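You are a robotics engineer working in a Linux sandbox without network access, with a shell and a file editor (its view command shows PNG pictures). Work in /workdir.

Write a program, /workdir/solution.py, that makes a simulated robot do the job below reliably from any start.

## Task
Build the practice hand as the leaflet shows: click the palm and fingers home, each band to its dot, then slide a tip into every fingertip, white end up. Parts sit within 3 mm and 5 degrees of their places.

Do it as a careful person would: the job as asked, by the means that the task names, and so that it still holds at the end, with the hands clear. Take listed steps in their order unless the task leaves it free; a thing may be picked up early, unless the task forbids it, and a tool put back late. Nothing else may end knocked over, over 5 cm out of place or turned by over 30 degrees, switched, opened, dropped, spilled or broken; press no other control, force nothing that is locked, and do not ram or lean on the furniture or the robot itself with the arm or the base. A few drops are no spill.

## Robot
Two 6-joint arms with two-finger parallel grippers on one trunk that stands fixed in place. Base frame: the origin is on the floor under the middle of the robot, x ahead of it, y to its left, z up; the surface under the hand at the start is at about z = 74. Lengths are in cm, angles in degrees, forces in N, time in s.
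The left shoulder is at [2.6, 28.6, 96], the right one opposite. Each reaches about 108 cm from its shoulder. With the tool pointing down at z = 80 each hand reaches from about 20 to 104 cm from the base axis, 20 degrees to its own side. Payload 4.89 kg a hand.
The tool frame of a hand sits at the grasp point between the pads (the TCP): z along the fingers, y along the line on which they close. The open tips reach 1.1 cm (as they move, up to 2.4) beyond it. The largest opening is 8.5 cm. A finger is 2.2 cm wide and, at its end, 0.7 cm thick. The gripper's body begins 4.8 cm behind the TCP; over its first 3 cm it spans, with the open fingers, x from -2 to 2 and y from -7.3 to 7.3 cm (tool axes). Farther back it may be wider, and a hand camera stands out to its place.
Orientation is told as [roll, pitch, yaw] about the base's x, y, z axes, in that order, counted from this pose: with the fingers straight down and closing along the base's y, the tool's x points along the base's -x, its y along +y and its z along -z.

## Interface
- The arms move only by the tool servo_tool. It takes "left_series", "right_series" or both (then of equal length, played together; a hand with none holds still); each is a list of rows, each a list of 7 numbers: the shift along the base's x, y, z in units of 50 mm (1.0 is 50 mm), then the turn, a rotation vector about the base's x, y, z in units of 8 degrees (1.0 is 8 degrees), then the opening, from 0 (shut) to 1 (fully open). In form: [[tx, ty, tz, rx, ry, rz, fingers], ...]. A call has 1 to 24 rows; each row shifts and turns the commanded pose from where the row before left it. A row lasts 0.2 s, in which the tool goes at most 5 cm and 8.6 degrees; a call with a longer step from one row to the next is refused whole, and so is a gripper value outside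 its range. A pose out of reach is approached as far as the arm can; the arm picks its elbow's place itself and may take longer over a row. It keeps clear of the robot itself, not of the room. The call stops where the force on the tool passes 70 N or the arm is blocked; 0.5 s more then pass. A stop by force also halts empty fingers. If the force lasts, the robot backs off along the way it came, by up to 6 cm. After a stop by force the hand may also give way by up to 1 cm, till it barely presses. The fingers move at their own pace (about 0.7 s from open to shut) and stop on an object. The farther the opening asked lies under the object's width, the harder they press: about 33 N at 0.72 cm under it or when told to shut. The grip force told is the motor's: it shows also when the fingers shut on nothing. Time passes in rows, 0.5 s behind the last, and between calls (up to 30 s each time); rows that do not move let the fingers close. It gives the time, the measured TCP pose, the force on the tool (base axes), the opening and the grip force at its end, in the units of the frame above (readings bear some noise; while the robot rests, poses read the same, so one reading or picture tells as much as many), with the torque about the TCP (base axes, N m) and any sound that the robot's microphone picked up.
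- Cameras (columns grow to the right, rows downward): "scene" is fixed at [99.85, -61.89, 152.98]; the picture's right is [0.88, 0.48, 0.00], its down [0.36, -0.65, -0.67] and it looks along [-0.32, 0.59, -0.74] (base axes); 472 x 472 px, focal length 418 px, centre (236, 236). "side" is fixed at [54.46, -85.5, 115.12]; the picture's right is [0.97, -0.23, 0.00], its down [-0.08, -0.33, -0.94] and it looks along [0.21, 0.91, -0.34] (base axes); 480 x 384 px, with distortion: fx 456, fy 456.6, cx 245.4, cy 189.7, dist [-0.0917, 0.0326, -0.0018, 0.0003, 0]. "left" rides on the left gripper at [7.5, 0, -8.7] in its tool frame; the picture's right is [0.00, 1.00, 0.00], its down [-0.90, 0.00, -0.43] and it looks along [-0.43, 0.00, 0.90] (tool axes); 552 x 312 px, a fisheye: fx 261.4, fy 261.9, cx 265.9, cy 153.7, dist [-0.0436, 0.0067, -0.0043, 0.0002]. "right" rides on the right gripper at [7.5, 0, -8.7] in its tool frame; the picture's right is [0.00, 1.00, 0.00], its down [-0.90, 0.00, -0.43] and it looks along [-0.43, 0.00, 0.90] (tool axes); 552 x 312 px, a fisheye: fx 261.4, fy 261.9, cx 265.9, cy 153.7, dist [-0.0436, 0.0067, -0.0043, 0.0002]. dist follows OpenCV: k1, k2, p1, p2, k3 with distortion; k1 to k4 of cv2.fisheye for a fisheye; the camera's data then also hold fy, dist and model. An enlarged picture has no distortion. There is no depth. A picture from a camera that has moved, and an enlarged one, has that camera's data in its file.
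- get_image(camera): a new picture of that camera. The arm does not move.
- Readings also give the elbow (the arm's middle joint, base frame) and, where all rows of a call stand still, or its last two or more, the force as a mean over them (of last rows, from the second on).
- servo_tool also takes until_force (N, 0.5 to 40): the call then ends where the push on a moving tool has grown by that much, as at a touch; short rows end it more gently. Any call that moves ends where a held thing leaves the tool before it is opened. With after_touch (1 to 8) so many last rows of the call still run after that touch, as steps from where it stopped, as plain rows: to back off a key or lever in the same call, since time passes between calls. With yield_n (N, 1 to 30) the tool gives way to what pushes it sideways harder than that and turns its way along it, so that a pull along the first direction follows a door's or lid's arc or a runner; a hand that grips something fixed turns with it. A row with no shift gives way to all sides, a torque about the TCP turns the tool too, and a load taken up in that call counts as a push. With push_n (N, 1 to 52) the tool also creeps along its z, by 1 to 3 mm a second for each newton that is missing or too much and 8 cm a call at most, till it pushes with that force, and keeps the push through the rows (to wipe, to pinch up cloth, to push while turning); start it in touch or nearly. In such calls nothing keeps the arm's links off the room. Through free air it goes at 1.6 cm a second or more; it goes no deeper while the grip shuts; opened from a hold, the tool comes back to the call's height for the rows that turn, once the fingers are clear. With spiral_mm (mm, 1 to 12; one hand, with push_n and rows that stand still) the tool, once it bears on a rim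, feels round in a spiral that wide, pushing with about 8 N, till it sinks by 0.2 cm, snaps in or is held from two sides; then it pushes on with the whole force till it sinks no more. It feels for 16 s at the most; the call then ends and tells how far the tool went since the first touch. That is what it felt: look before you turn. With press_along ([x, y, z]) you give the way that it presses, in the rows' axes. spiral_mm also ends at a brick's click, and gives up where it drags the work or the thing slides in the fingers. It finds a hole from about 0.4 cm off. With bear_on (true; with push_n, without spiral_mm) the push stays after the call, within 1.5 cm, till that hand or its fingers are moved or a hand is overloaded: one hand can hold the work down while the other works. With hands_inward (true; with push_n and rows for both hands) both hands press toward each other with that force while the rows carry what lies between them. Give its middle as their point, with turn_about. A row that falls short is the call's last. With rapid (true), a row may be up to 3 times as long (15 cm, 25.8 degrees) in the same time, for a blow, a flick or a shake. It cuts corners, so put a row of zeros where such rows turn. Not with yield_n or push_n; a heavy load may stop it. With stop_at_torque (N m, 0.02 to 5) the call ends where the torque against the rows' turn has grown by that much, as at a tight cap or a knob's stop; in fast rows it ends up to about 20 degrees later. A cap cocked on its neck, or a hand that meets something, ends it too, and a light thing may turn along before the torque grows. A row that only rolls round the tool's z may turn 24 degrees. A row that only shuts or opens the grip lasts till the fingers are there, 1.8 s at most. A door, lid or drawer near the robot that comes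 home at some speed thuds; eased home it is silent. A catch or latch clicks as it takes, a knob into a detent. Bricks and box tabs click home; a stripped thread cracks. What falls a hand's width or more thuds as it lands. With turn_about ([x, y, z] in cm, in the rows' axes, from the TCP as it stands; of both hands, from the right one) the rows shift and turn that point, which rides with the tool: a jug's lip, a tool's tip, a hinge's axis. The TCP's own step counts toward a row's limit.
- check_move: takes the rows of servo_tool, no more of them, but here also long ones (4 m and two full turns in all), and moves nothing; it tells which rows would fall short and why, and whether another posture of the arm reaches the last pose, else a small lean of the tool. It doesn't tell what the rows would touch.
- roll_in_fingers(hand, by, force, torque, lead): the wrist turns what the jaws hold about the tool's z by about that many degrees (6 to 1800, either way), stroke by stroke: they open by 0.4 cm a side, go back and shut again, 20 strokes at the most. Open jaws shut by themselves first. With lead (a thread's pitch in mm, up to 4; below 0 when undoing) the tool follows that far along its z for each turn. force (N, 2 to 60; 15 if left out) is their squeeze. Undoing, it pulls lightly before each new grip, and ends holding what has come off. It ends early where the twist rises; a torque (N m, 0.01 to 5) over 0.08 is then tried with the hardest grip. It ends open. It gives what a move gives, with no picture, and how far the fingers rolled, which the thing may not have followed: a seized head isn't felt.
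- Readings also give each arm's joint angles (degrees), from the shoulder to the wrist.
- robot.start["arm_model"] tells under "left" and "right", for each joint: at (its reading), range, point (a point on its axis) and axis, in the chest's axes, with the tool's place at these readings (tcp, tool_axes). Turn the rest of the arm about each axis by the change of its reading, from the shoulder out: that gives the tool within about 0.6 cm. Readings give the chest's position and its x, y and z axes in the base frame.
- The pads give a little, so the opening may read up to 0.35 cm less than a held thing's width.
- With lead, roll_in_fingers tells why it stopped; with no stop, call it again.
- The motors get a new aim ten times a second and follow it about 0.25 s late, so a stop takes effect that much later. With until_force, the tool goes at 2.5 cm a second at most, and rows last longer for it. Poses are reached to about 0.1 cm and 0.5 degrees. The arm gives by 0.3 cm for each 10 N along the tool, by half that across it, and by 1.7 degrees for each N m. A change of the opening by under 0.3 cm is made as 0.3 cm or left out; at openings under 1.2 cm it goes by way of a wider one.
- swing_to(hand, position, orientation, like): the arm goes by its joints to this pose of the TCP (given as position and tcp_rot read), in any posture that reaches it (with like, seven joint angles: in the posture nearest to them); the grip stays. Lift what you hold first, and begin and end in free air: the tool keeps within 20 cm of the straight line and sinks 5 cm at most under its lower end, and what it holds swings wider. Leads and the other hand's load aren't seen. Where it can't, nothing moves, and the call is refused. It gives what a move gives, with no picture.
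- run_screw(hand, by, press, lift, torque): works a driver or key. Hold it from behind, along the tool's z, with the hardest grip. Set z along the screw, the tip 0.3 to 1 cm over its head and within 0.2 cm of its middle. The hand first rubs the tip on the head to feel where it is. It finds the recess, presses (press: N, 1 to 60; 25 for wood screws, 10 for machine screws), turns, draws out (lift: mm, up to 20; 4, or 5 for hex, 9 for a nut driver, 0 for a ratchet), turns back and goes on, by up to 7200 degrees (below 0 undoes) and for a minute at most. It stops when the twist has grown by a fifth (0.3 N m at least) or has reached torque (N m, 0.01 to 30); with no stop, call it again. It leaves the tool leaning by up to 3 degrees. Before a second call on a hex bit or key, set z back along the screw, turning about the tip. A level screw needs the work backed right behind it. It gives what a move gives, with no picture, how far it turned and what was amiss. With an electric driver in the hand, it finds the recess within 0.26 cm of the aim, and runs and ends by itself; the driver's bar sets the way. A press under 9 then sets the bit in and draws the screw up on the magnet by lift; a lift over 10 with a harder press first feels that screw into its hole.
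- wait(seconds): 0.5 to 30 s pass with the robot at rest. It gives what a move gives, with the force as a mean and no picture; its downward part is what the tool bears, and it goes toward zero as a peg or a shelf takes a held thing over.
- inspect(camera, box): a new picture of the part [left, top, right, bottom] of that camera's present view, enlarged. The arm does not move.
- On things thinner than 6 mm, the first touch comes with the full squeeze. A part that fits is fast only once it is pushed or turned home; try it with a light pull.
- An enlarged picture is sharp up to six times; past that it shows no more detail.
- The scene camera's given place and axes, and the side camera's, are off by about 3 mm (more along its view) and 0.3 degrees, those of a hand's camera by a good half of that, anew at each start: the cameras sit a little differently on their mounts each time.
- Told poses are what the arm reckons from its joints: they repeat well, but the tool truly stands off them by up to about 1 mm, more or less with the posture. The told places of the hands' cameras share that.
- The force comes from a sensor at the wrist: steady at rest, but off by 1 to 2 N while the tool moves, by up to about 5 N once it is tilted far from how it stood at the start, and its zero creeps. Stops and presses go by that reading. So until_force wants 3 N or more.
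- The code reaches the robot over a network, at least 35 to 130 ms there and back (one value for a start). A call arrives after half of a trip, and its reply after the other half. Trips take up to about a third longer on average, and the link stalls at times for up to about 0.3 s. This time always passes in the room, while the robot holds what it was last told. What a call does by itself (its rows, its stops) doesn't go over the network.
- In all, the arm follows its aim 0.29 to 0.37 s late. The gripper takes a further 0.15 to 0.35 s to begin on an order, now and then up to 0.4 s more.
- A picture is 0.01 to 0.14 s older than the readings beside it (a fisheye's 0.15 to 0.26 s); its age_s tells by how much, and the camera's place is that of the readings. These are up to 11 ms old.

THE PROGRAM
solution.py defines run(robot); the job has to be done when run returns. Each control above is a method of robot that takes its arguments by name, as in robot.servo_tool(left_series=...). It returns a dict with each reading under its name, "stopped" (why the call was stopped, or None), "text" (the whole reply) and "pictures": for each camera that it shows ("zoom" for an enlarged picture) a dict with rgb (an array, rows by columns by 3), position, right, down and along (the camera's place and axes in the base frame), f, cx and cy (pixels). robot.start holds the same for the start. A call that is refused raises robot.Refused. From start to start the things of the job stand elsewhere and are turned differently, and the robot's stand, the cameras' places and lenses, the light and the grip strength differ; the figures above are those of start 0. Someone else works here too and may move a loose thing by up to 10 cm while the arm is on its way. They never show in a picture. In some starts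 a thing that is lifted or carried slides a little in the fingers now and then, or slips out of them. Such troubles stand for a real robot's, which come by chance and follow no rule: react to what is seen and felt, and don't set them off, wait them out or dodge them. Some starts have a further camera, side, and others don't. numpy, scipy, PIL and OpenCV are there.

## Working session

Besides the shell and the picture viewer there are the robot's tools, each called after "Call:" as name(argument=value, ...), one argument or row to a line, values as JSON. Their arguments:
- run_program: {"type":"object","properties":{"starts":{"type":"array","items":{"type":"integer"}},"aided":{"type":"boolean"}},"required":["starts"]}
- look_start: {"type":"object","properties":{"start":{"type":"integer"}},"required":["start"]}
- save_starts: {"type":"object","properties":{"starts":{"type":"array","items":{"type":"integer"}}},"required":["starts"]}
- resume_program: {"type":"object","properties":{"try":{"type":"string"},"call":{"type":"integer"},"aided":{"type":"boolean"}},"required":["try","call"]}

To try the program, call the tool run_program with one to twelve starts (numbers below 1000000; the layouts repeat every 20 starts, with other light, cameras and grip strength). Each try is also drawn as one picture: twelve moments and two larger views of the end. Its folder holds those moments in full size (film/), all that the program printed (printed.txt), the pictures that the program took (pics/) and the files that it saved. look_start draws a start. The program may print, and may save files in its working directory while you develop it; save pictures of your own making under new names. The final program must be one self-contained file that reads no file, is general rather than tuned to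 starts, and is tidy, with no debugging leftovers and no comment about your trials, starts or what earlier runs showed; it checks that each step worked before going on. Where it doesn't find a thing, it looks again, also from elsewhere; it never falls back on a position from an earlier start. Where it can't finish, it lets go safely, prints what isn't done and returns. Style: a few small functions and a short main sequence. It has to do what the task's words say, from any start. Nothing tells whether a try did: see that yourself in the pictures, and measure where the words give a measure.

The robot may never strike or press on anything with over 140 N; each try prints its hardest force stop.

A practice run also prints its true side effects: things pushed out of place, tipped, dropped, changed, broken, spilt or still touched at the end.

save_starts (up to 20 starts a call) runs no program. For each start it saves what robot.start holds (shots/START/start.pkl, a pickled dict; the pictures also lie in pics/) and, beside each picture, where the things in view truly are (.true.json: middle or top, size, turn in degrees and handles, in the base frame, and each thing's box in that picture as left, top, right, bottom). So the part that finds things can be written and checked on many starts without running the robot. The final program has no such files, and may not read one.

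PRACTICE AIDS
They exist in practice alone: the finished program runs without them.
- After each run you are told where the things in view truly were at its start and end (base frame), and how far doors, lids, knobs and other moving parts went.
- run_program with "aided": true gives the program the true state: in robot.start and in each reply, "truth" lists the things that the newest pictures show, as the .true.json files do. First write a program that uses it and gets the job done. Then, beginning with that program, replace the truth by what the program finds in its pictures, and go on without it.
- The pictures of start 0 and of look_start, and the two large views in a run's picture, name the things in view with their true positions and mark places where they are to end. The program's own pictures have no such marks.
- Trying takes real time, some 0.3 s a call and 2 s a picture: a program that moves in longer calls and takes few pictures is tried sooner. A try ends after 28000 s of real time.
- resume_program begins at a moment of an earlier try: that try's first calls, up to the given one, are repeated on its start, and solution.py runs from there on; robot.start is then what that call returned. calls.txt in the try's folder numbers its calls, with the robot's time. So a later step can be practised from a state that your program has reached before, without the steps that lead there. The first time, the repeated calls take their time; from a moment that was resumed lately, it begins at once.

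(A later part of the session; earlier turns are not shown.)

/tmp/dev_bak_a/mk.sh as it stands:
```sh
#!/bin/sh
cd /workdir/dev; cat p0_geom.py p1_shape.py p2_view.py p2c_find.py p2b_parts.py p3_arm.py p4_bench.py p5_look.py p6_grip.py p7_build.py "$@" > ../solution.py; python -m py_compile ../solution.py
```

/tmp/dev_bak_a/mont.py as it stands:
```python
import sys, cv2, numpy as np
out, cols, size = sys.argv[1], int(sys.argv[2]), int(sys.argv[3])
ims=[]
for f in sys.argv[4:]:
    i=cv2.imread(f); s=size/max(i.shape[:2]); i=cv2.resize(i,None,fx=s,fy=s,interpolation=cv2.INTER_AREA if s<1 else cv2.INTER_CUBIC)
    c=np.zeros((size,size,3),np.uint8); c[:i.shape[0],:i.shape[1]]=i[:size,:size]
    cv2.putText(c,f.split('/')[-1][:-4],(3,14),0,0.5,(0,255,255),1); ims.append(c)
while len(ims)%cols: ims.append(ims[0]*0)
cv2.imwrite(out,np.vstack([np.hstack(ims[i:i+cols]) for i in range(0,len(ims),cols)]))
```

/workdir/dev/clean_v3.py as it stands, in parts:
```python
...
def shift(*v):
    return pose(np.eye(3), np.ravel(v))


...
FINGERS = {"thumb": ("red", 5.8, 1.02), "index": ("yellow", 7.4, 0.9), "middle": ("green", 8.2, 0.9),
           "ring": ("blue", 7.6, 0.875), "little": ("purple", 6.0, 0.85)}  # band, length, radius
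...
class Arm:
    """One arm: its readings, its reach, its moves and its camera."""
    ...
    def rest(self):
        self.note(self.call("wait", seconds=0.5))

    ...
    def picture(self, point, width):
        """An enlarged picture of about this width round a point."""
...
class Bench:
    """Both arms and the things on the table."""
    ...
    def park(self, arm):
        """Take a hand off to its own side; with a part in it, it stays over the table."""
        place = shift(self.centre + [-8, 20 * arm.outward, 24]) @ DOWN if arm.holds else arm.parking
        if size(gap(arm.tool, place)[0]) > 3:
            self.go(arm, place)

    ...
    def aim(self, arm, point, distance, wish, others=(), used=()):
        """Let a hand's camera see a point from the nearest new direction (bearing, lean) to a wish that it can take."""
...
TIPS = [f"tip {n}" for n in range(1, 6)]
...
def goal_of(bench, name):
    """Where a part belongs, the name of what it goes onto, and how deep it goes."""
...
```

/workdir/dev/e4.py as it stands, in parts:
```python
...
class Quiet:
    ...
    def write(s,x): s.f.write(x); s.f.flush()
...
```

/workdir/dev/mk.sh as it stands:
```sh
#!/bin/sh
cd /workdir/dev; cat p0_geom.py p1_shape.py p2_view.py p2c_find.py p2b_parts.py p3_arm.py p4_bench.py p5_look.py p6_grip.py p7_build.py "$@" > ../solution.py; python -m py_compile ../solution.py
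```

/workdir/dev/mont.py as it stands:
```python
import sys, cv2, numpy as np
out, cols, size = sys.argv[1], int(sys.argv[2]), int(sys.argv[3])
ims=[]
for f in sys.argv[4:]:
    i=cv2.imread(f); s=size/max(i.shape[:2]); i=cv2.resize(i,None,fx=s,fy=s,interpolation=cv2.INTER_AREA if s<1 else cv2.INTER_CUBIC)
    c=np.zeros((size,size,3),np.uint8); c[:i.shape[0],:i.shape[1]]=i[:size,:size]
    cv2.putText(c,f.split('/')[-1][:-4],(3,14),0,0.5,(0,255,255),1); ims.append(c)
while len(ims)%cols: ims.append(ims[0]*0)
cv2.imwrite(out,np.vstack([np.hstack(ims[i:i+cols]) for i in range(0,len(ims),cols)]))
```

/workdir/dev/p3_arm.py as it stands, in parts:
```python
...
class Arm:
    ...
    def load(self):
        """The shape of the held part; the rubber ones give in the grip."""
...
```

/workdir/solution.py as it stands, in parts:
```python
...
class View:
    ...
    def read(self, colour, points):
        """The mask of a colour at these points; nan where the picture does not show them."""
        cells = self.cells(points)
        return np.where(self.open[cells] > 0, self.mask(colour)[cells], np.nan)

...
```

Call:
run_program(
  starts=[230,231,232,233,234,235,236,237,238,239,243,248],
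)

```text
start 230: the program ran to its end; ended at 1327 s after 626 calls; force stops 0; side effects: none; picture: runs/052_start230/film.png
truly, at the start (base frame, cm): hand stand middle [73.3, -1.0, 77.1], turned -90.0 degrees; gold wrist cuff middle [77.8, 44.7, 75.1], turned 158.0 degrees; long french tip middle [72.1, -20.8, 77.0], turned -95.0 degrees; long french tip middle [71.6, -25.8, 77.0], turned -95.0 degrees; long french tip middle [71.3, -30.7, 77.0], turned -95.0 degrees; long french tip middle [70.9, -35.7, 77.0], turned -95.0 degrees; long french tip middle [70.3, -40.7, 77.0], turned -95.0 degrees; practice palm middle [80.0, 27.7, 76.5], turned -158.0 degrees; practice thumb middle [59.9, 18.6, 75.8], turned -169.0 degrees; index finger middle [63.8, 18.2, 79.4], turned -90.0 degrees; middle finger middle [63.8, 23.2, 79.8], turned -90.0 degrees; ring finger middle [63.8, 38.2, 79.5], turned -90.0 degrees; little finger middle [63.8, 28.2, 78.7], turned -90.0 degrees; left practice hand parts board middle [69.3, 28.2, 75.3], turned -90.0 degrees; right practice hand parts board middle [71.3, -30.7, 75.1], turned -95.0 degrees
truly, at the end (base frame, cm): hand stand middle [73.3, -1.0, 77.1], turned -90.0 degrees; gold wrist cuff middle [73.3, -1.0, 76.7], turned -90.0 degrees; long french tip middle [73.0, 0.1, 95.5], turned -89.0 degrees; long french tip middle [73.0, -2.1, 94.9], turned -89.0 degrees; long french tip middle [73.0, 2.3, 94.7], turned -90.0 degrees; long french tip middle [73.0, -4.3, 93.3], turned -90.0 degrees; long french tip middle [73.0, 4.8, 88.5], turned -90.0 degrees; practice palm middle [73.3, 0.3, 82.7], turned -90.0 degrees; practice thumb middle [73.3, 4.8, 85.2], turned -89.0 degrees; index finger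 middle [73.3, 2.3, 90.6], turned -91.0 degrees; middle finger middle [73.3, 0.1, 91.0], turned -90.0 degrees; ring finger middle [73.3, -2.1, 90.7], turned -90.0 degrees; little finger middle [73.3, -4.3, 89.9], turned -90.0 degrees; left practice hand parts board middle [69.5, 28.2, 75.3], turned -90.0 degrees; right practice hand parts board middle [70.9, -30.7, 75.1], turned -95.0 degrees
thumb: it has shifted in the jaws

start 231: the program ran to its end; ended at 1080 s after 560 calls; force stops 0; side effects: none; picture: runs/052_start231/film.png
truly, at the start (base frame, cm): hand stand middle [58.3, -1.0, 77.1], turned -90.0 degrees; gold wrist cuff middle [61.5, 41.0, 75.9], turned 17.0 degrees; long french tip middle [59.3, -30.9, 77.0], turned -86.0 degrees; long french tip middle [59.6, -35.9, 77.0], turned -86.0 degrees; long french tip middle [59.8, -40.9, 77.0], turned -86.0 degrees; practice palm middle [61.9, 20.6, 76.5], turned -74.0 degrees; practice thumb middle [44.3, 40.0, 75.8], turned 75.0 degrees; index finger middle [48.8, 18.2, 79.4], turned -90.0 degrees; middle finger middle [48.8, 23.2, 79.8], turned -90.0 degrees; ring finger middle [48.8, 38.2, 79.5], turned -90.0 degrees; little finger middle [48.8, 28.2, 78.7], turned -90.0 degrees; right practice hand parts board middle [59.2, -30.9, 75.1], turned -86.0 degrees; left practice hand parts board middle [54.3, 28.2, 75.3], turned -90.0 degrees
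truly, at the end (base frame, cm): hand stand middle [58.3, -1.0, 77.1], turned -90.0 degrees; gold wrist cuff middle [58.3, -1.0, 76.7], turned -90.0 degrees; long french tip middle [58.0, 0.1, 95.5], turned -89.0 degrees; long french tip middle [58.0, -2.1, 94.9], turned -90.0 degrees; long french tip middle [58.0, 2.3, 94.7], turned -90.0 degrees; long french tip middle [58.0, -4.3, 93.3], turned -90.0 degrees; long french tip middle [58.0, 4.8, 88.5], turned -90.0 degrees; practice palm middle [58.3, 0.3, 82.7], turned -90.0 degrees; practice thumb middle [58.3, 4.8, 85.2], turned -89.0 degrees; index finger middle [58.3, 2.3, 90.6], turned -90.0 degrees; middle finger middle [58.3, 0.1, 91.0], turned -91.0 degrees; ring finger middle [58.3, -2.1, 90.7], turned -90.0 degrees; little finger middle [58.3, -4.3, 89.9], turned -90.0 degrees; left practice hand parts board middle [54.3, 28.2, 75.3], turned -90.0 degrees; right practice hand parts board middle [58.9, -31.0, 75.1], turned -87.0 degrees

start 232: the program ran to its end; ended at 1154 s after 588 calls; force stops 0; side effects: none; picture: runs/052_start232/film.png
truly, at the start (base frame, cm): hand stand middle [63.3, 14.0, 77.1], turned -90.0 degrees; gold wrist cuff middle [68.3, 52.3, 75.9], turned 83.0 degrees; long french tip middle [50.8, -3.6, 77.0], turned -75.0 degrees; long french tip middle [52.1, -8.4, 77.0], turned -75.0 degrees; long french tip middle [53.5, -13.2, 77.0], turned -75.0 degrees; long french tip middle [54.8, -18.1, 77.0], turned -75.0 degrees; long french tip middle [55.9, -22.9, 77.0], turned -75.0 degrees; practice palm middle [69.9, 44.4, 76.3], turned 20.0 degrees; practice thumb middle [45.7, 43.8, 75.0], turned 154.0 degrees; index finger middle [54.7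, 33.6, 79.4], turned -84.0 degrees; middle finger middle [54.2, 38.6, 79.8], turned -84.0 degrees; ring finger middle [52.6, 53.5, 79.5], turned -84.0 degrees; little finger middle [53.7, 43.5, 78.7], turned -84.0 degrees; left practice hand parts board middle [59.2, 44.1, 75.3], turned -84.0 degrees; right practice hand parts board middle [53.4, -13.2, 75.1], turned -75.0 degrees; practice hand leaflet middle [97.9, 25.3, 87.3], turned -78.0 degrees
truly, at the end (base frame, cm): hand stand middle [63.3, 14.0, 77.1], turned -90.0 degrees; gold wrist cuff middle [63.3, 14.0, 76.7], turned -90.0 degrees; long french tip middle [63.0, 15.1, 95.5], turned -90.0 degrees; long french tip middle [63.0, 12.9, 94.9], turned -89.0 degrees; long french tip middle [63.0, 17.3, 94.7], turned -90.0 degrees; long french tip middle [62.9, 10.7, 93.3], turned -90.0 degrees; long french tip middle [62.9, 19.8, 88.5], turned -90.0 degrees; practice palm middle [63.3, 15.3, 82.7], turned -90.0 degrees; practice thumb middle [63.3, 19.8, 85.2], turned -90.0 degrees; index finger middle [63.3, 17.3, 90.6], turned -90.0 degrees; middle finger middle [63.3, 15.1, 91.0], turned -90.0 degrees; ring finger middle [63.3, 12.9, 90.7], turned -90.0 degrees; little finger middle [63.3, 10.7, 89.9], turned -90.0 degrees; left practice hand parts board middle [59.2, 44.1, 75.3], turned -84.0 degrees; right practice hand parts board middle [53.3, -13.3, 75.1], turned -75.0 degrees

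start 233: the program ran to its end; ended at 1158 s after 574 calls; force stops 0; side effects: none; picture: runs/052_start233/film.png
truly, at the start (base frame, cm): hand stand middle [73.3, -1.0, 77.1], turned -90.0 degrees; gold wrist cuff middle [72.3, 44.0, 75.1], turned 2.0 degrees; long french tip middle [74.9, -21.0, 77.0], turned -102.0 degrees; long french tip middle [73.9, -25.9, 77.0], turned -102.0 degrees; long french tip middle [73.1, -30.8, 77.0], turned -102.0 degrees; long french tip middle [72.1, -35.7, 77.0], turned -102.0 degrees; long french tip middle [70.9, -40.6, 77.0], turned -102.0 degrees; practice palm middle [77.6, 25.4, 79.7], turned -26.0 degrees; practice thumb middle [60.1, 26.1, 75.8], turned -82.0 degrees; index finger middle [63.8, 18.2, 79.4], turned -90.0 degrees; middle finger middle [63.8, 23.2, 79.8], turned -90.0 degrees; ring finger middle [63.8, 38.2, 79.5], turned -90.0 degrees; little finger middle [63.8, 28.2, 78.7], turned -90.0 degrees; left practice hand parts board middle [69.3, 28.2, 75.3], turned -90.0 degrees; right practice hand parts board middle [73.0, -30.8, 75.1], turned -102.0 degrees
truly, at the end (base frame, cm): hand stand middle [73.3, -1.0, 77.1], turned -90.0 degrees; gold wrist cuff middle [73.3, -1.0, 76.7], turned -90.0 degrees; long french tip middle [73.0, 0.1, 95.5], turned -89.0 degrees; long french tip middle [73.0, -2.1, 94.9], turned -89.0 degrees; long french tip middle [73.0, 2.3, 94.7], turned -89.0 degrees; long french tip middle [73.0, -4.3, 93.3], turned -89.0 degrees; long french tip middle [73.0, 4.8, 88.5], turned -90.0 degrees; practice palm middle [73.3, 0.3, 82.7], turned -90.0 degrees; practice thumb middle [73.3, 4.8, 85.2], turned -89.0 degrees; index finger middle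 [73.3, 2.3, 90.6], turned -90.0 degrees; middle finger middle [73.3, 0.1, 91.0], turned -90.0 degrees; ring finger middle [73.3, -2.1, 90.7], turned -90.0 degrees; little finger middle [73.3, -4.3, 89.9], turned -90.0 degrees; left practice hand parts board middle [69.3, 28.2, 75.3], turned -90.0 degrees; right practice hand parts board middle [73.2, -30.9, 75.1], turned -101.0 degrees

start 234: the program ran to its end; ended at 1492 s after 716 calls; force stops 0; side effects: none; picture: runs/052_start234/film.png
truly, at the start (base frame, cm): hand stand middle [63.3, 9.0, 77.1], turned -90.0 degrees; gold wrist cuff middle [69.4, 53.9, 75.5], turned -124.0 degrees; long french tip middle [64.9, -10.3, 77.0], turned -95.0 degrees; long french tip middle [64.4, -15.3, 77.0], turned -95.0 degrees; long french tip middle [64.2, -20.3, 77.0], turned -95.0 degrees; long french tip middle [63.7, -25.3, 77.0], turned -95.0 degrees; long french tip middle [63.2, -30.2, 77.0], turned -95.0 degrees; practice palm middle [66.0, 40.0, 76.5], turned -14.0 degrees; practice thumb middle [48.3, 51.8, 75.0], turned 177.0 degrees; index finger middle [53.8, 28.2, 79.4], turned -90.0 degrees; middle finger middle [53.8, 33.2, 79.8], turned -90.0 degrees; ring finger middle [53.8, 48.2, 79.5], turned -90.0 degrees; little finger middle [53.8, 38.2, 78.7], turned -90.0 degrees; right practice hand parts board middle [64.1, -20.3, 75.1], turned -95.0 degrees; left practice hand parts board middle [59.3, 38.2, 75.3], turned -90.0 degrees
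truly, at the end (base frame, cm): hand stand middle [63.3, 9.0, 77.1], turned -90.0 degrees; gold wrist cuff middle [63.4, 9.0, 76.7], turned -90.0 degrees; long french tip middle [63.0, 10.1, 95.5], turned -90.0 degrees; long french tip middle [62.9, 7.9, 94.9], turned -90.0 degrees; long french tip middle [63.0, 12.3, 94.7], turned -89.0 degrees; long french tip middle [63.0, 5.7, 93.3], turned -89.0 degrees; long french tip middle [62.9, 14.8, 88.5], turned -90.0 degrees; practice palm middle [63.3, 10.2, 82.7], turned -90.0 degrees; practice thumb middle [63.3, 14.8, 85.2], turned -90.0 degrees; index finger middle [63.3, 12.3, 90.6], turned -90.0 degrees; middle finger middle [63.3, 10.1, 91.0], turned -90.0 degrees; ring finger middle [63.3, 7.9, 90.7], turned -90.0 degrees; little finger middle [63.3, 5.7, 89.9], turned -90.0 degrees; left practice hand parts board middle [59.3, 38.2, 75.3], turned -90.0 degrees; right practice hand parts board middle [63.6, -20.2, 75.1], turned -96.0 degrees
thumb: no hand gets a good grip on it

start 235: the program ran to its end; ended at 1070 s after 563 calls; force stops 0; side effects: none; picture: runs/052_start235/film.png
truly, at the start (base frame, cm): hand stand middle [73.3, -1.0, 77.1], turned -90.0 degrees; gold wrist cuff middle [76.2, 44.6, 75.1], turned -116.0 degrees; long french tip middle [61.7, -20.0, 77.0], turned -84.0 degrees; long french tip middle [62.2, -25.0, 77.0], turned -84.0 degrees; long french tip middle [62.8, -29.9, 77.0], turned -84.0 degrees; long french tip middle [63.3, -34.9, 77.0], turned -84.0 degrees; long french tip middle [63.7, -39.9, 77.0], turned -84.0 degrees; practice palm middle [74.8, 19.5, 76.5], turned -101.0 degrees; practice thumb middle [52.5, 21.5, 75.0], turned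 -23.0 degrees; index finger middle [63.8, 18.2, 79.4], turned -90.0 degrees; middle finger middle [63.8, 23.2, 79.8], turned -90.0 degrees; ring finger middle [63.8, 38.2, 79.5], turned -90.0 degrees; little finger middle [63.8, 28.2, 78.7], turned -90.0 degrees; left practice hand parts board middle [69.3, 28.2, 75.3], turned -90.0 degrees; right practice hand parts board middle [62.8, -29.9, 75.1], turned -84.0 degrees
truly, at the end (base frame, cm): hand stand middle [73.3, -1.0, 77.1], turned -90.0 degrees; gold wrist cuff middle [73.3, -1.0, 76.7], turned -90.0 degrees; long french tip middle [73.0, 0.1, 95.5], turned -89.0 degrees; long french tip middle [73.0, -2.1, 94.9], turned -90.0 degrees; long french tip middle [73.0, 2.3, 94.7], turned -90.0 degrees; long french tip middle [73.0, -4.3, 93.3], turned -90.0 degrees; long french tip middle [73.1, 4.8, 88.5], turned -90.0 degrees; practice palm middle [73.3, 0.3, 82.7], turned -90.0 degrees; practice thumb middle [73.3, 4.8, 85.2], turned -91.0 degrees; index finger middle [73.3, 2.3, 90.6], turned -90.0 degrees; middle finger middle [73.3, 0.1, 91.0], turned -90.0 degrees; ring finger middle [73.3, -2.1, 90.7], turned -90.0 degrees; little finger middle [73.3, -4.3, 89.9], turned -90.0 degrees; right practice hand parts board middle [63.0, -29.9, 75.1], turned -84.0 degrees; left practice hand parts board middle [69.3, 28.2, 75.3], turned -90.0 degrees

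start 236: the program ran to its end; ended at 1063 s after 568 calls; force stops 0; side effects: none; picture: runs/052_start236/film.png
truly, at the start (base frame, cm): hand stand middle [68.3, 4.0, 77.1], turned -90.0 degrees; gold wrist cuff middle [74.1, 32.1, 75.9], turned -16.0 degrees; long french tip middle [60.7, -15.7, 77.0], turned -63.0 degrees; long french tip middle [62.9, -20.2, 77.0], turned -63.0 degrees; long french tip middle [65.3, -24.6, 77.0], turned -63.0 degrees; long french tip middle [67.5, -29.1, 77.0], turned -63.0 degrees; long french tip middle [69.7, -33.6, 77.0], turned -63.0 degrees; practice palm middle [74.3, 23.7, 76.5], turned 17.0 degrees; practice thumb middle [51.8, 36.1, 75.0], turned -137.0 degrees; index finger middle [60.2, 23.8, 79.4], turned -87.0 degrees; middle finger middle [60.0, 28.8, 79.8], turned -87.0 degrees; ring finger middle [59.1, 43.7, 79.5], turned -87.0 degrees; little finger middle [59.7, 33.7, 78.7], turned -87.0 degrees; right practice hand parts board middle [65.2, -24.6, 75.1], turned -63.0 degrees; left practice hand parts board middle [65.2, 34.1, 75.3], turned -87.0 degrees
truly, at the end (base frame, cm): hand stand middle [68.3, 4.0, 77.1], turned -90.0 degrees; gold wrist cuff middle [68.3, 4.0, 76.7], turned -90.0 degrees; long french tip middle [68.0, 5.1, 95.5], turned -90.0 degrees; long french tip middle [68.0, 2.9, 94.9], turned -90.0 degrees; long french tip middle [68.0, 7.3, 94.7], turned -90.0 degrees; long french tip middle [68.0, 0.7, 93.3], turned -90.0 degrees; long french tip middle [68.0, 9.8, 88.5], turned -90.0 degrees; practice palm middle [68.3, 5.3, 82.7], turned -90.0 degrees; practice thumb middle [68.3, 9.8, 85.2], turned -89.0 degrees; index finger middle [68.3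, 7.3, 90.6], turned -90.0 degrees; middle finger middle [68.3, 5.1, 91.0], turned -90.0 degrees; ring finger middle [68.3, 2.9, 90.7], turned -90.0 degrees; little finger middle [68.3, 0.7, 89.9], turned -90.0 degrees; left practice hand parts board middle [65.2, 34.1, 75.3], turned -87.0 degrees; right practice hand parts board middle [65.0, -24.8, 75.1], turned -63.0 degrees

start 237: the program ran to its end; ended at 1048 s after 546 calls; force stops 0; side effects: none; picture: runs/052_start237/film.png
truly, at the start (base frame, cm): hand stand middle [63.3, 9.0, 77.1], turned -90.0 degrees; gold wrist cuff middle [64.3, 48.4, 75.9], turned 58.0 degrees; long french tip middle [60.3, -9.5, 77.0], turned -75.0 degrees; long french tip middle [61.6, -14.4, 77.0], turned -75.0 degrees; long french tip middle [63.1, -19.2, 77.0], turned -75.0 degrees; long french tip middle [64.4, -24.0, 77.0], turned -75.0 degrees; long french tip middle [65.5, -28.8, 77.0], turned -75.0 degrees; practice palm middle [66.0, 37.5, 79.7], turned 156.0 degrees; practice thumb middle [47.7, 33.4, 75.1], turned 98.0 degrees; index finger middle [54.8, 27.3, 79.4], turned -92.0 degrees; middle finger middle [55.0, 32.3, 79.8], turned -92.0 degrees; ring finger middle [55.7, 47.3, 79.5], turned -92.0 degrees; little finger middle [55.2, 37.3, 78.7], turned -92.0 degrees; right practice hand parts board middle [63.0, -19.2, 75.1], turned -75.0 degrees; left practice hand parts board middle [60.7, 37.1, 75.3], turned -92.0 degrees
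truly, at the end (base frame, cm): hand stand middle [63.3, 9.0, 77.1], turned -90.0 degrees; gold wrist cuff middle [63.3, 9.0, 76.7], turned -90.0 degrees; long french tip middle [63.0, 10.1, 95.5], turned -90.0 degrees; long french tip middle [63.0, 7.9, 94.9], turned -90.0 degrees; long french tip middle [63.0, 12.3, 94.7], turned -90.0 degrees; long french tip middle [63.0, 5.7, 93.3], turned -90.0 degrees; long french tip middle [63.0, 14.8, 88.5], turned -90.0 degrees; practice palm middle [63.3, 10.3, 82.7], turned -90.0 degrees; practice thumb middle [63.3, 14.8, 85.2], turned -90.0 degrees; index finger middle [63.3, 12.3, 90.6], turned -90.0 degrees; middle finger middle [63.3, 10.1, 91.0], turned -90.0 degrees; ring finger middle [63.3, 7.9, 90.7], turned -91.0 degrees; little finger middle [63.3, 5.7, 89.9], turned -90.0 degrees; left practice hand parts board middle [60.7, 37.1, 75.3], turned -92.0 degrees; right practice hand parts board middle [62.9, -19.2, 75.1], turned -75.0 degrees

start 238: the program ran to its end; ended at 1308 s after 643 calls; force stops 0; side effects: none; picture: runs/052_start238/film.png
truly, at the start (base frame, cm): hand stand middle [73.3, -1.0, 77.1], turned -90.0 degrees; gold wrist cuff middle [80.0, 38.5, 75.9], turned 110.0 degrees; long french tip middle [69.1, -20.4, 77.0], turned -85.0 degrees; long french tip middle [69.5, -25.3, 77.0], turned -85.0 degrees; long french tip middle [70.0, -30.3, 77.0], turned -85.0 degrees; long french tip middle [70.4, -35.3, 77.0], turned -85.0 degrees; long french tip middle [70.7, -40.3, 77.0], turned -85.0 degrees; practice palm middle [81.9, 23.9, 76.3], turned -100.0 degrees; practice thumb middle [61.0, 40.0, 75.8], turned 38.0 degrees; index finger middle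 [65.4, 17.7, 79.4], turned -88.0 degrees; middle finger middle [65.2, 22.7, 79.8], turned -88.0 degrees; ring finger middle [64.8, 37.7, 79.5], turned -88.0 degrees; little finger middle [65.1, 27.7, 78.7], turned -88.0 degrees; right practice hand parts board middle [69.9, -30.3, 75.1], turned -85.0 degrees; left practice hand parts board middle [70.6, 27.9, 75.3], turned -88.0 degrees
truly, at the end (base frame, cm): hand stand middle [73.3, -1.0, 77.1], turned -90.0 degrees; gold wrist cuff middle [73.3, -1.0, 76.7], turned -90.0 degrees; long french tip middle [73.0, 0.1, 95.5], turned -90.0 degrees; long french tip middle [73.0, -2.1, 94.9], turned -90.0 degrees; long french tip middle [73.0, 2.3, 94.7], turned -90.0 degrees; long french tip middle [73.0, -4.3, 93.3], turned 90.0 degrees; long french tip middle [73.0, 4.8, 88.5], turned -90.0 degrees; practice palm middle [73.3, 0.3, 82.7], turned -90.0 degrees; practice thumb middle [73.3, 4.8, 85.2], turned -90.0 degrees; index finger middle [73.3, 2.3, 90.6], turned -90.0 degrees; middle finger middle [73.3, 0.1, 91.0], turned -91.0 degrees; ring finger middle [73.3, -2.1, 90.7], turned -90.0 degrees; little finger middle [73.3, -4.3, 89.9], turned -90.0 degrees; right practice hand parts board middle [69.4, -30.4, 75.1], turned -85.0 degrees; left practice hand parts board middle [70.6, 27.9, 75.3], turned -88.0 degrees
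tip 5: the right hand did not get to its place (stopped in row 8 (right hand): the held thing left the tool; the commanded pose is now the measured one)

start 239: the program ran to its end; ended at 1327 s after 682 calls; force stops 0; side effects: none; picture: runs/052_start239/film.png
truly, at the start (base frame, cm): hand stand middle [68.3, -1.0, 77.1], turned -90.0 degrees; gold wrist cuff middle [74.0, 43.7, 75.5], turned -74.0 degrees; long french tip middle [57.5, -20.1, 77.0], turned -67.0 degrees; long french tip middle [59.4, -24.7, 77.0], turned -67.0 degrees; long french tip middle [61.5, -29.2, 77.0], turned -67.0 degrees; long french tip middle [63.4, -33.8, 77.0], turned -67.0 degrees; long french tip middle [65.2, -38.5, 77.0], turned -67.0 degrees; practice palm middle [76.4, 27.6, 76.1], turned -158.0 degrees; practice thumb middle [51.2, 24.7, 75.3], turned -114.0 degrees; index finger middle [58.8, 18.2, 79.4], turned -90.0 degrees; middle finger middle [58.8, 23.2, 79.8], turned -90.0 degrees; ring finger middle [58.8, 38.2, 79.5], turned -90.0 degrees; little finger middle [58.8, 28.2, 78.7], turned -90.0 degrees; left practice hand parts board middle [64.3, 28.2, 75.3], turned -90.0 degrees; right practice hand parts board middle [61.4, -29.3, 75.1], turned -67.0 degrees
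truly, at the end (base frame, cm): hand stand middle [68.3, -1.0, 77.1], turned -90.0 degrees; gold wrist cuff middle [68.3, -1.0, 76.7], turned -90.0 degrees; long french tip middle [68.0, -2.1, 94.9], turned -90.0 degrees; long french tip middle [68.0, 0.1, 95.5], turned 90.0 degrees; long french tip middle [68.0, 2.3, 94.7], turned -90.0 degrees; long french tip middle [68.0, -4.3, 93.3], turned -90.0 degrees; long french tip middle [68.0, 4.8, 88.5], turned -90.0 degrees; practice palm middle [68.3, 0.3, 82.7], turned -90.0 degrees; practice thumb middle [68.3, 4.8, 85.2], turned -90.0 degrees; index finger middle [68.3, 2.3, 90.6], turned -90.0 degrees; middle finger middle [68.3, 0.1, 91.0], turned -90.0 degrees; ring finger middle [68.3, -2.1, 90.7], turned -90.0 degrees; little finger middle [68.3, -4.3, 89.9], turned -90.0 degrees; right practice hand parts board middle [61.7, -29.5, 75.1], turned -68.0 degrees; left practice hand parts board middle [64.3, 28.2, 75.3], turned -90.0 degrees
tip 5: the right hand did not get to its place (stopped in row 16 (right hand): the held thing left the tool; the commanded pose is now the measured one)
tip 2: the right hand did not get to its place (stopped in row 8 (right hand): the held thing left the tool; the commanded pose is now the measured one)

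start 243: the program ran to its end; ended at 1247 s after 605 calls; force stops 0; side effects: none; picture: runs/052_start243/film.png
truly, at the start (base frame, cm): hand stand middle [73.3, 14.0, 77.1], turned -90.0 degrees; gold wrist cuff middle [89.8, 59.6, 75.1], turned -89.0 degrees; long french tip middle [66.3, -4.4, 77.0], turned -111.0 degrees; long french tip middle [64.6, -9.1, 77.0], turned -111.0 degrees; long french tip middle [62.9, -13.8, 77.0], turned -111.0 degrees; long french tip middle [61.1, -18.5, 77.0], turned -111.0 degrees; long french tip middle [59.2, -23.1, 77.0], turned -111.0 degrees; practice palm middle [72.2, 36.2, 79.7], turned -40.0 degrees; practice thumb middle [59.5, 55.7, 75.8], turned 66.0 degrees; index finger middle [63.8, 33.2, 79.4], turned -90.0 degrees; middle finger middle [63.8, 38.2, 79.8], turned -90.0 degrees; ring finger middle [63.8, 53.2, 79.5], turned -90.0 degrees; little finger middle [63.8, 43.2, 78.7], turned -90.0 degrees; right practice hand parts board middle [62.8, -13.8, 75.1], turned -111.0 degrees; left practice hand parts board middle [69.3, 43.2, 75.3], turned -90.0 degrees
truly, at the end (base frame, cm): hand stand middle [73.3, 14.0, 77.1], turned -90.0 degrees; gold wrist cuff middle [73.3, 14.0, 76.7], turned -90.0 degrees; long french tip middle [73.0, 12.9, 94.9], turned -89.0 degrees; long french tip middle [73.0, 17.3, 94.7], turned -89.0 degrees; long french tip middle [73.0, 19.8, 88.5], turned -90.0 degrees; long french tip middle [73.0, 10.7, 93.3], turned -90.0 degrees; long french tip middle [73.0, 15.1, 95.5], turned 90.0 degrees; practice palm middle [73.3, 15.3, 82.7], turned -90.0 degrees; practice thumb middle [73.3, 19.8, 85.2], turned -90.0 degrees; index finger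 middle [73.3, 17.3, 90.6], turned -90.0 degrees; middle finger middle [73.3, 15.1, 91.0], turned -89.0 degrees; ring finger middle [73.3, 12.9, 90.7], turned -90.0 degrees; little finger middle [73.3, 10.7, 89.9], turned -90.0 degrees; left practice hand parts board middle [69.3, 43.2, 75.3], turned -90.0 degrees; right practice hand parts board middle [63.0, -14.3, 75.1], turned -111.0 degrees
tip 2: the left hand did not get to its place (stopped in row 16 (left hand): the held thing left the tool; the commanded pose is now the measured one)

start 248: the program ran to its end; ended at 1079 s after 562 calls; force stops 0; side effects: none; picture: runs/052_start248/film.png
truly, at the start (base frame, cm): hand stand middle [73.3, -1.0, 77.1], turned -90.0 degrees; gold wrist cuff middle [80.0, 43.6, 75.1], turned 171.0 degrees; long french tip middle [73.8, -20.6, 77.0], turned -111.0 degrees; long french tip middle [72.0, -25.3, 77.0], turned -111.0 degrees; long french tip middle [70.4, -30.0, 77.0], turned -111.0 degrees; long french tip middle [68.6, -34.7, 77.0], turned -111.0 degrees; long french tip middle [66.7, -39.3, 77.0], turned -111.0 degrees; practice palm middle [80.0, 21.2, 76.4], turned 122.0 degrees; practice thumb middle [57.1, 14.7, 75.0], turned 58.0 degrees; index finger middle [63.8, 18.2, 79.4], turned -90.0 degrees; middle finger middle [63.8, 23.2, 79.8], turned -90.0 degrees; ring finger middle [63.8, 38.2, 79.5], turned -90.0 degrees; little finger middle [63.8, 28.2, 78.7], turned -90.0 degrees; left practice hand parts board middle [69.3, 28.2, 75.3], turned -90.0 degrees; right practice hand parts board middle [70.3, -30.0, 75.1], turned -111.0 degrees
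truly, at the end (base frame, cm): hand stand middle [73.3, -1.0, 77.1], turned -90.0 degrees; gold wrist cuff middle [73.3, -1.0, 76.7], turned -90.0 degrees; long french tip middle [73.0, 0.1, 95.5], turned -90.0 degrees; long french tip middle [73.0, -2.1, 94.9], turned -89.0 degrees; long french tip middle [73.0, 2.3, 94.7], turned -90.0 degrees; long french tip middle [73.0, -4.3, 93.3], turned -90.0 degrees; long french tip middle [73.0, 4.8, 88.5], turned -90.0 degrees; practice palm middle [73.3, 0.3, 82.7], turned -90.0 degrees; practice thumb middle [73.3, 4.8, 85.2], turned -90.0 degrees; index finger middle [73.3, 2.3, 90.6], turned -91.0 degrees; middle finger middle [73.3, 0.1, 91.0], turned -90.0 degrees; ring finger middle [73.3, -2.1, 90.7], turned -90.0 degrees; little finger middle [73.3, -4.3, 89.9], turned -90.0 degrees; left practice hand parts board middle [69.3, 28.2, 75.3], turned -90.0 degrees; right practice hand parts board middle [70.5, -30.1, 75.1], turned -111.0 degrees
```

```bash
cd /workdir/dev; tail -2 /workdir/runs/052_start243/calls.txt; cat > look_tips.py <<'EOF'
def run(robot):
    import pickle, base64
    b=Bench.__new__(Bench); b.places,b.built,b.depth={}, {}, 18.
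    start=pickle.loads(base64.b64decode(START))
    for side in ('left','right'):
        class R: pass
        r=R(); r.start=start
        a=Arm(r,side); a.robot=robot; a.rest(); setattr(b,side,a)
    b.places['stand']=shift(73.3,14,74)
    for n in ('cuff','palm',*FINGERS,*TIPS):
        g,base,_=goal_of(b,n); b.places[n]=g; b.built[n]=base
    p=np.array([73.0,15.1,95.3])
    for k,(arm,wish) in enumerate([(b.right,(0,65)),(b.right,(0,8)),(b.right,(90,55)),(b.right,(150,55)),(b.right,(60,65))]):
        d=b.aim(arm,p,22,wish); print(wish,d)
        if d: cv2.imwrite(f't{k}.png',arm.picture(p,8)['rgb'][...,::-1])
    b.park(b.right)
EOF
ls /workdir/shots | tr '\n' ' '
```

```text
604 1244.0 s servo_tool
605 1247.4 s servo_tool
0 1 10 11 12 13 14 15 16 163 168 17 18 19 2 3 4 5 6 7 8 9 
```

Call:
save_starts(
  starts=[243],
)

```text
shots/243: start.pkl, pics/000_scene.true.json, pics/000_right.true.json, pics/000_left.true.json, pics/000_side.true.json
```

```bash
cd /workdir/dev; python - <<'EOF'
import pickle,base64,json
s=pickle.load(open('/workdir/shots/243/start.pkl','rb'))
s['pictures']={k:v for k,v in s['pictures'].items() if k in('left','right')}
open('/tmp/st.py','w').write(f'START={base64.b64encode(pickle.dumps(s))!r}\n')
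t=json.load(open('/workdir/shots/243/pics/000_scene.true.json'))
L=t if isinstance(t,list) else t.get('things',t)
print([x for x in L if 'tip' in json.dumps(x)][:1])
EOF
./mk.sh /tmp/st.py look_tips.py
```

```text
[{'name': 'long french tip', 'centre': [66.3, -4.4, 77.0], 'size': [1.1, 0.2, 4.0], 'yaw': -111.0, 'tilt': 2, 'foot_top_z': [75.0, 79.0]}]
```

Call:
resume_program(
  try="052_start243",
  call=605,
)

```text
start 243: the program ran to its end; ended at 1277 s after 18 calls; force stops 0; side effects: none; picture: runs/054_start243/film.png
truly, at the start (base frame, cm): hand stand middle [73.3, 14.0, 77.1], turned -90.0 degrees; gold wrist cuff middle [89.8, 59.6, 75.1], turned -89.0 degrees; long french tip middle [66.3, -4.4, 77.0], turned -111.0 degrees; long french tip middle [64.6, -9.1, 77.0], turned -111.0 degrees; long french tip middle [62.9, -13.8, 77.0], turned -111.0 degrees; long french tip middle [61.1, -18.5, 77.0], turned -111.0 degrees; long french tip middle [59.2, -23.1, 77.0], turned -111.0 degrees; practice palm middle [72.2, 36.2, 79.7], turned -40.0 degrees; practice thumb middle [59.5, 55.7, 75.8], turned 66.0 degrees; index finger middle [63.8, 33.2, 79.4], turned -90.0 degrees; middle finger middle [63.8, 38.2, 79.8], turned -90.0 degrees; ring finger middle [63.8, 53.2, 79.5], turned -90.0 degrees; little finger middle [63.8, 43.2, 78.7], turned -90.0 degrees; right practice hand parts board middle [62.8, -13.8, 75.1], turned -111.0 degrees; left practice hand parts board middle [69.3, 43.2, 75.3], turned -90.0 degrees
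truly, at the end (base frame, cm): hand stand middle [73.3, 14.0, 77.1], turned -90.0 degrees; gold wrist cuff middle [73.3, 14.0, 76.7], turned -90.0 degrees; long french tip middle [73.0, 12.9, 94.9], turned -89.0 degrees; long french tip middle [73.0, 17.3, 94.7], turned -89.0 degrees; long french tip middle [73.0, 19.8, 88.5], turned -90.0 degrees; long french tip middle [73.0, 10.7, 93.3], turned -90.0 degrees; long french tip middle [73.0, 15.1, 95.5], turned 90.0 degrees; practice palm middle [73.3, 15.3, 82.7], turned -90.0 degrees; practice thumb middle [73.3, 19.8, 85.2], turned -90.0 degrees; index finger middle [73.3, 17.3, 90.6], turned -90.0 degrees; middle finger middle [73.3, 15.1, 91.0], turned -89.0 degrees; ring finger middle [73.3, 12.9, 90.7], turned -90.0 degrees; little finger middle [73.3, 10.7, 89.9], turned -90.0 degrees; left practice hand parts board middle [69.3, 43.2, 75.3], turned -90.0 degrees; right practice hand parts board middle [63.0, -14.3, 75.1], turned -111.0 degrees
(0, 65) (0, 65)
(0, 8) (0, 25)
(90, 55) (90, 55)
(150, 55) (105, 45)
(60, 65) (60, 65)
```

```bash
cd /workdir/dev; cp clean_v3.py ../solution.py; python mont.py /workdir/v/a.png 2 520 /workdir/runs/054_start243/t{0,1,2,4}.png
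```

```text
(no output)
```

View /workdir/v/a.png

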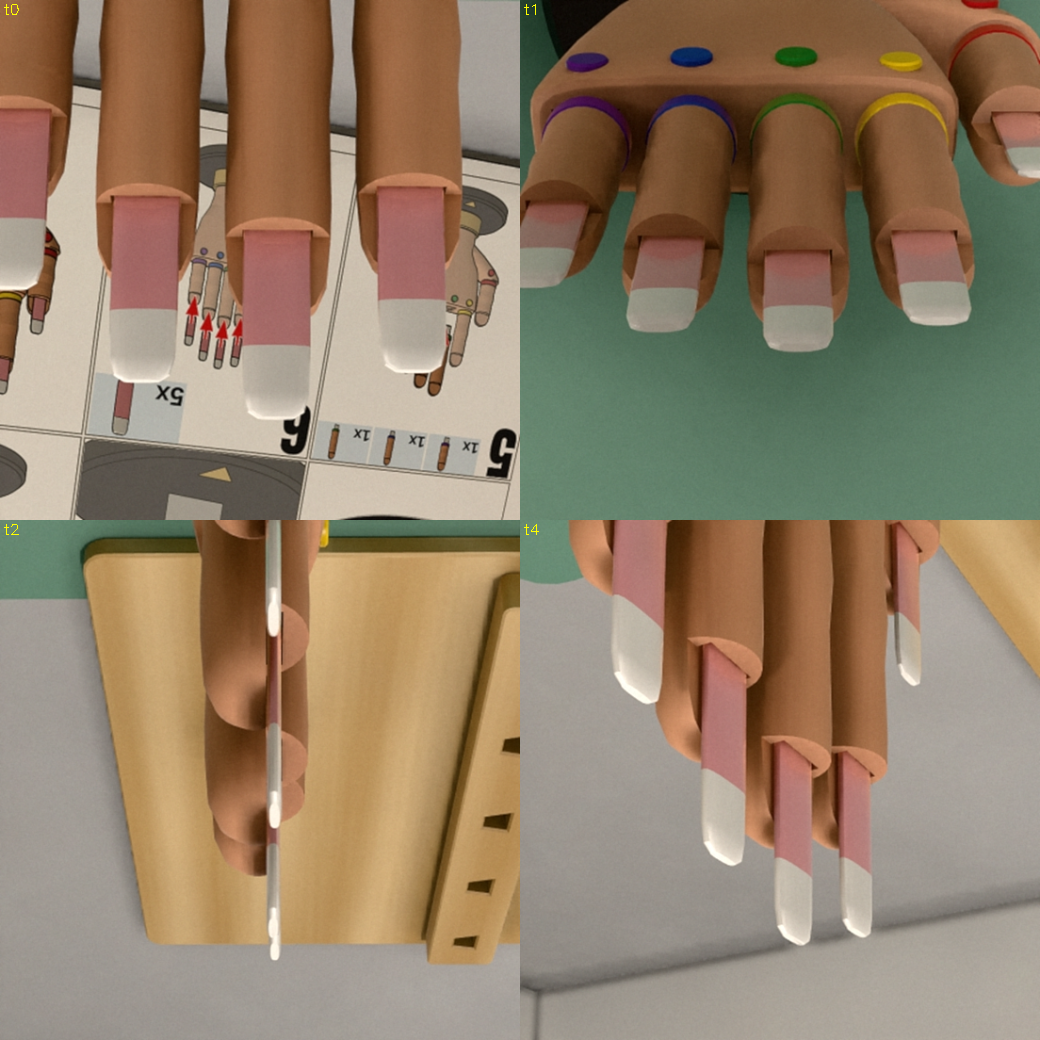

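```bash
cd /workdir; cmp solution.py runs/052_start230/solution.py && echo same; grep -n "#" solution.py | grep -v -- "-----" | cut -c1-170 | sed 's/^\([0-9]*\):.*#/\1: #/'; python - <<'EOF'
import ast,re
s=open('/workdir/solution.py').read(); t=ast.parse(s)
names=[n.name for n in ast.walk(t) if isinstance(n,(ast.FunctionDef,ast.ClassDef))]+[x.id for n in t.body if isinstance(n,ast.Assign) for tg in n.targets for x in ast.walk(tg) if isinstance(x,ast.Name)]
print('unused:',[n for n in names if len(re.findall(r'\b'+n+r'\b',s))<2])
EOF
```

```text
same
196: # hue from, to; saturation from, to; brightness from, to
262: # it looks anything from black to white, but never like the mat
266: # glare turns it yellow
435: # band, length, radius
438: # the lowest first, so that no tip stands in the way
473: # the collar's ends do not have its colour
516: # for planning
517: # how far past them a joint may have come to stand
518: # the jaws' largest opening, the table's height
569: # brings this arm's readings in line with the other's
571: # the name of the part in the jaws
572: # its pose in the tool frame, and its width between the pads
709: # how far a travelling hand stays from things
710: # from the stand
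711: # the space that it may take up
719: # the poses of the things that are known and not in a hand
720: # the parts that are in place, each with the name of what it sits on
721: # how far behind the stand the leaflet begins at the earliest
842: # the spread of a fit for a thing that stands flat
843: # x and z of the seats on each board
930: # which way the stand faces shows clearly only once the views agree
1035: # its faces differ only by the lead-in of the hole
1070: # it hides the post, and tells the turn better than the disc
1082: # tool: its pose in the part's frame
1083: # how far from its grip an open hand looks at a part
1084: # how far before its place a held part is looked at
1137: # lying flat, a tip is caught only by the corners of leaning pads; level pads ride up over it
1264: # the pads would not get to it
1370: # a hard squeeze on its edges would flick a tip away
1562: # a tip comes down just off the nail bed and then slides along it
unused: ['run']
```

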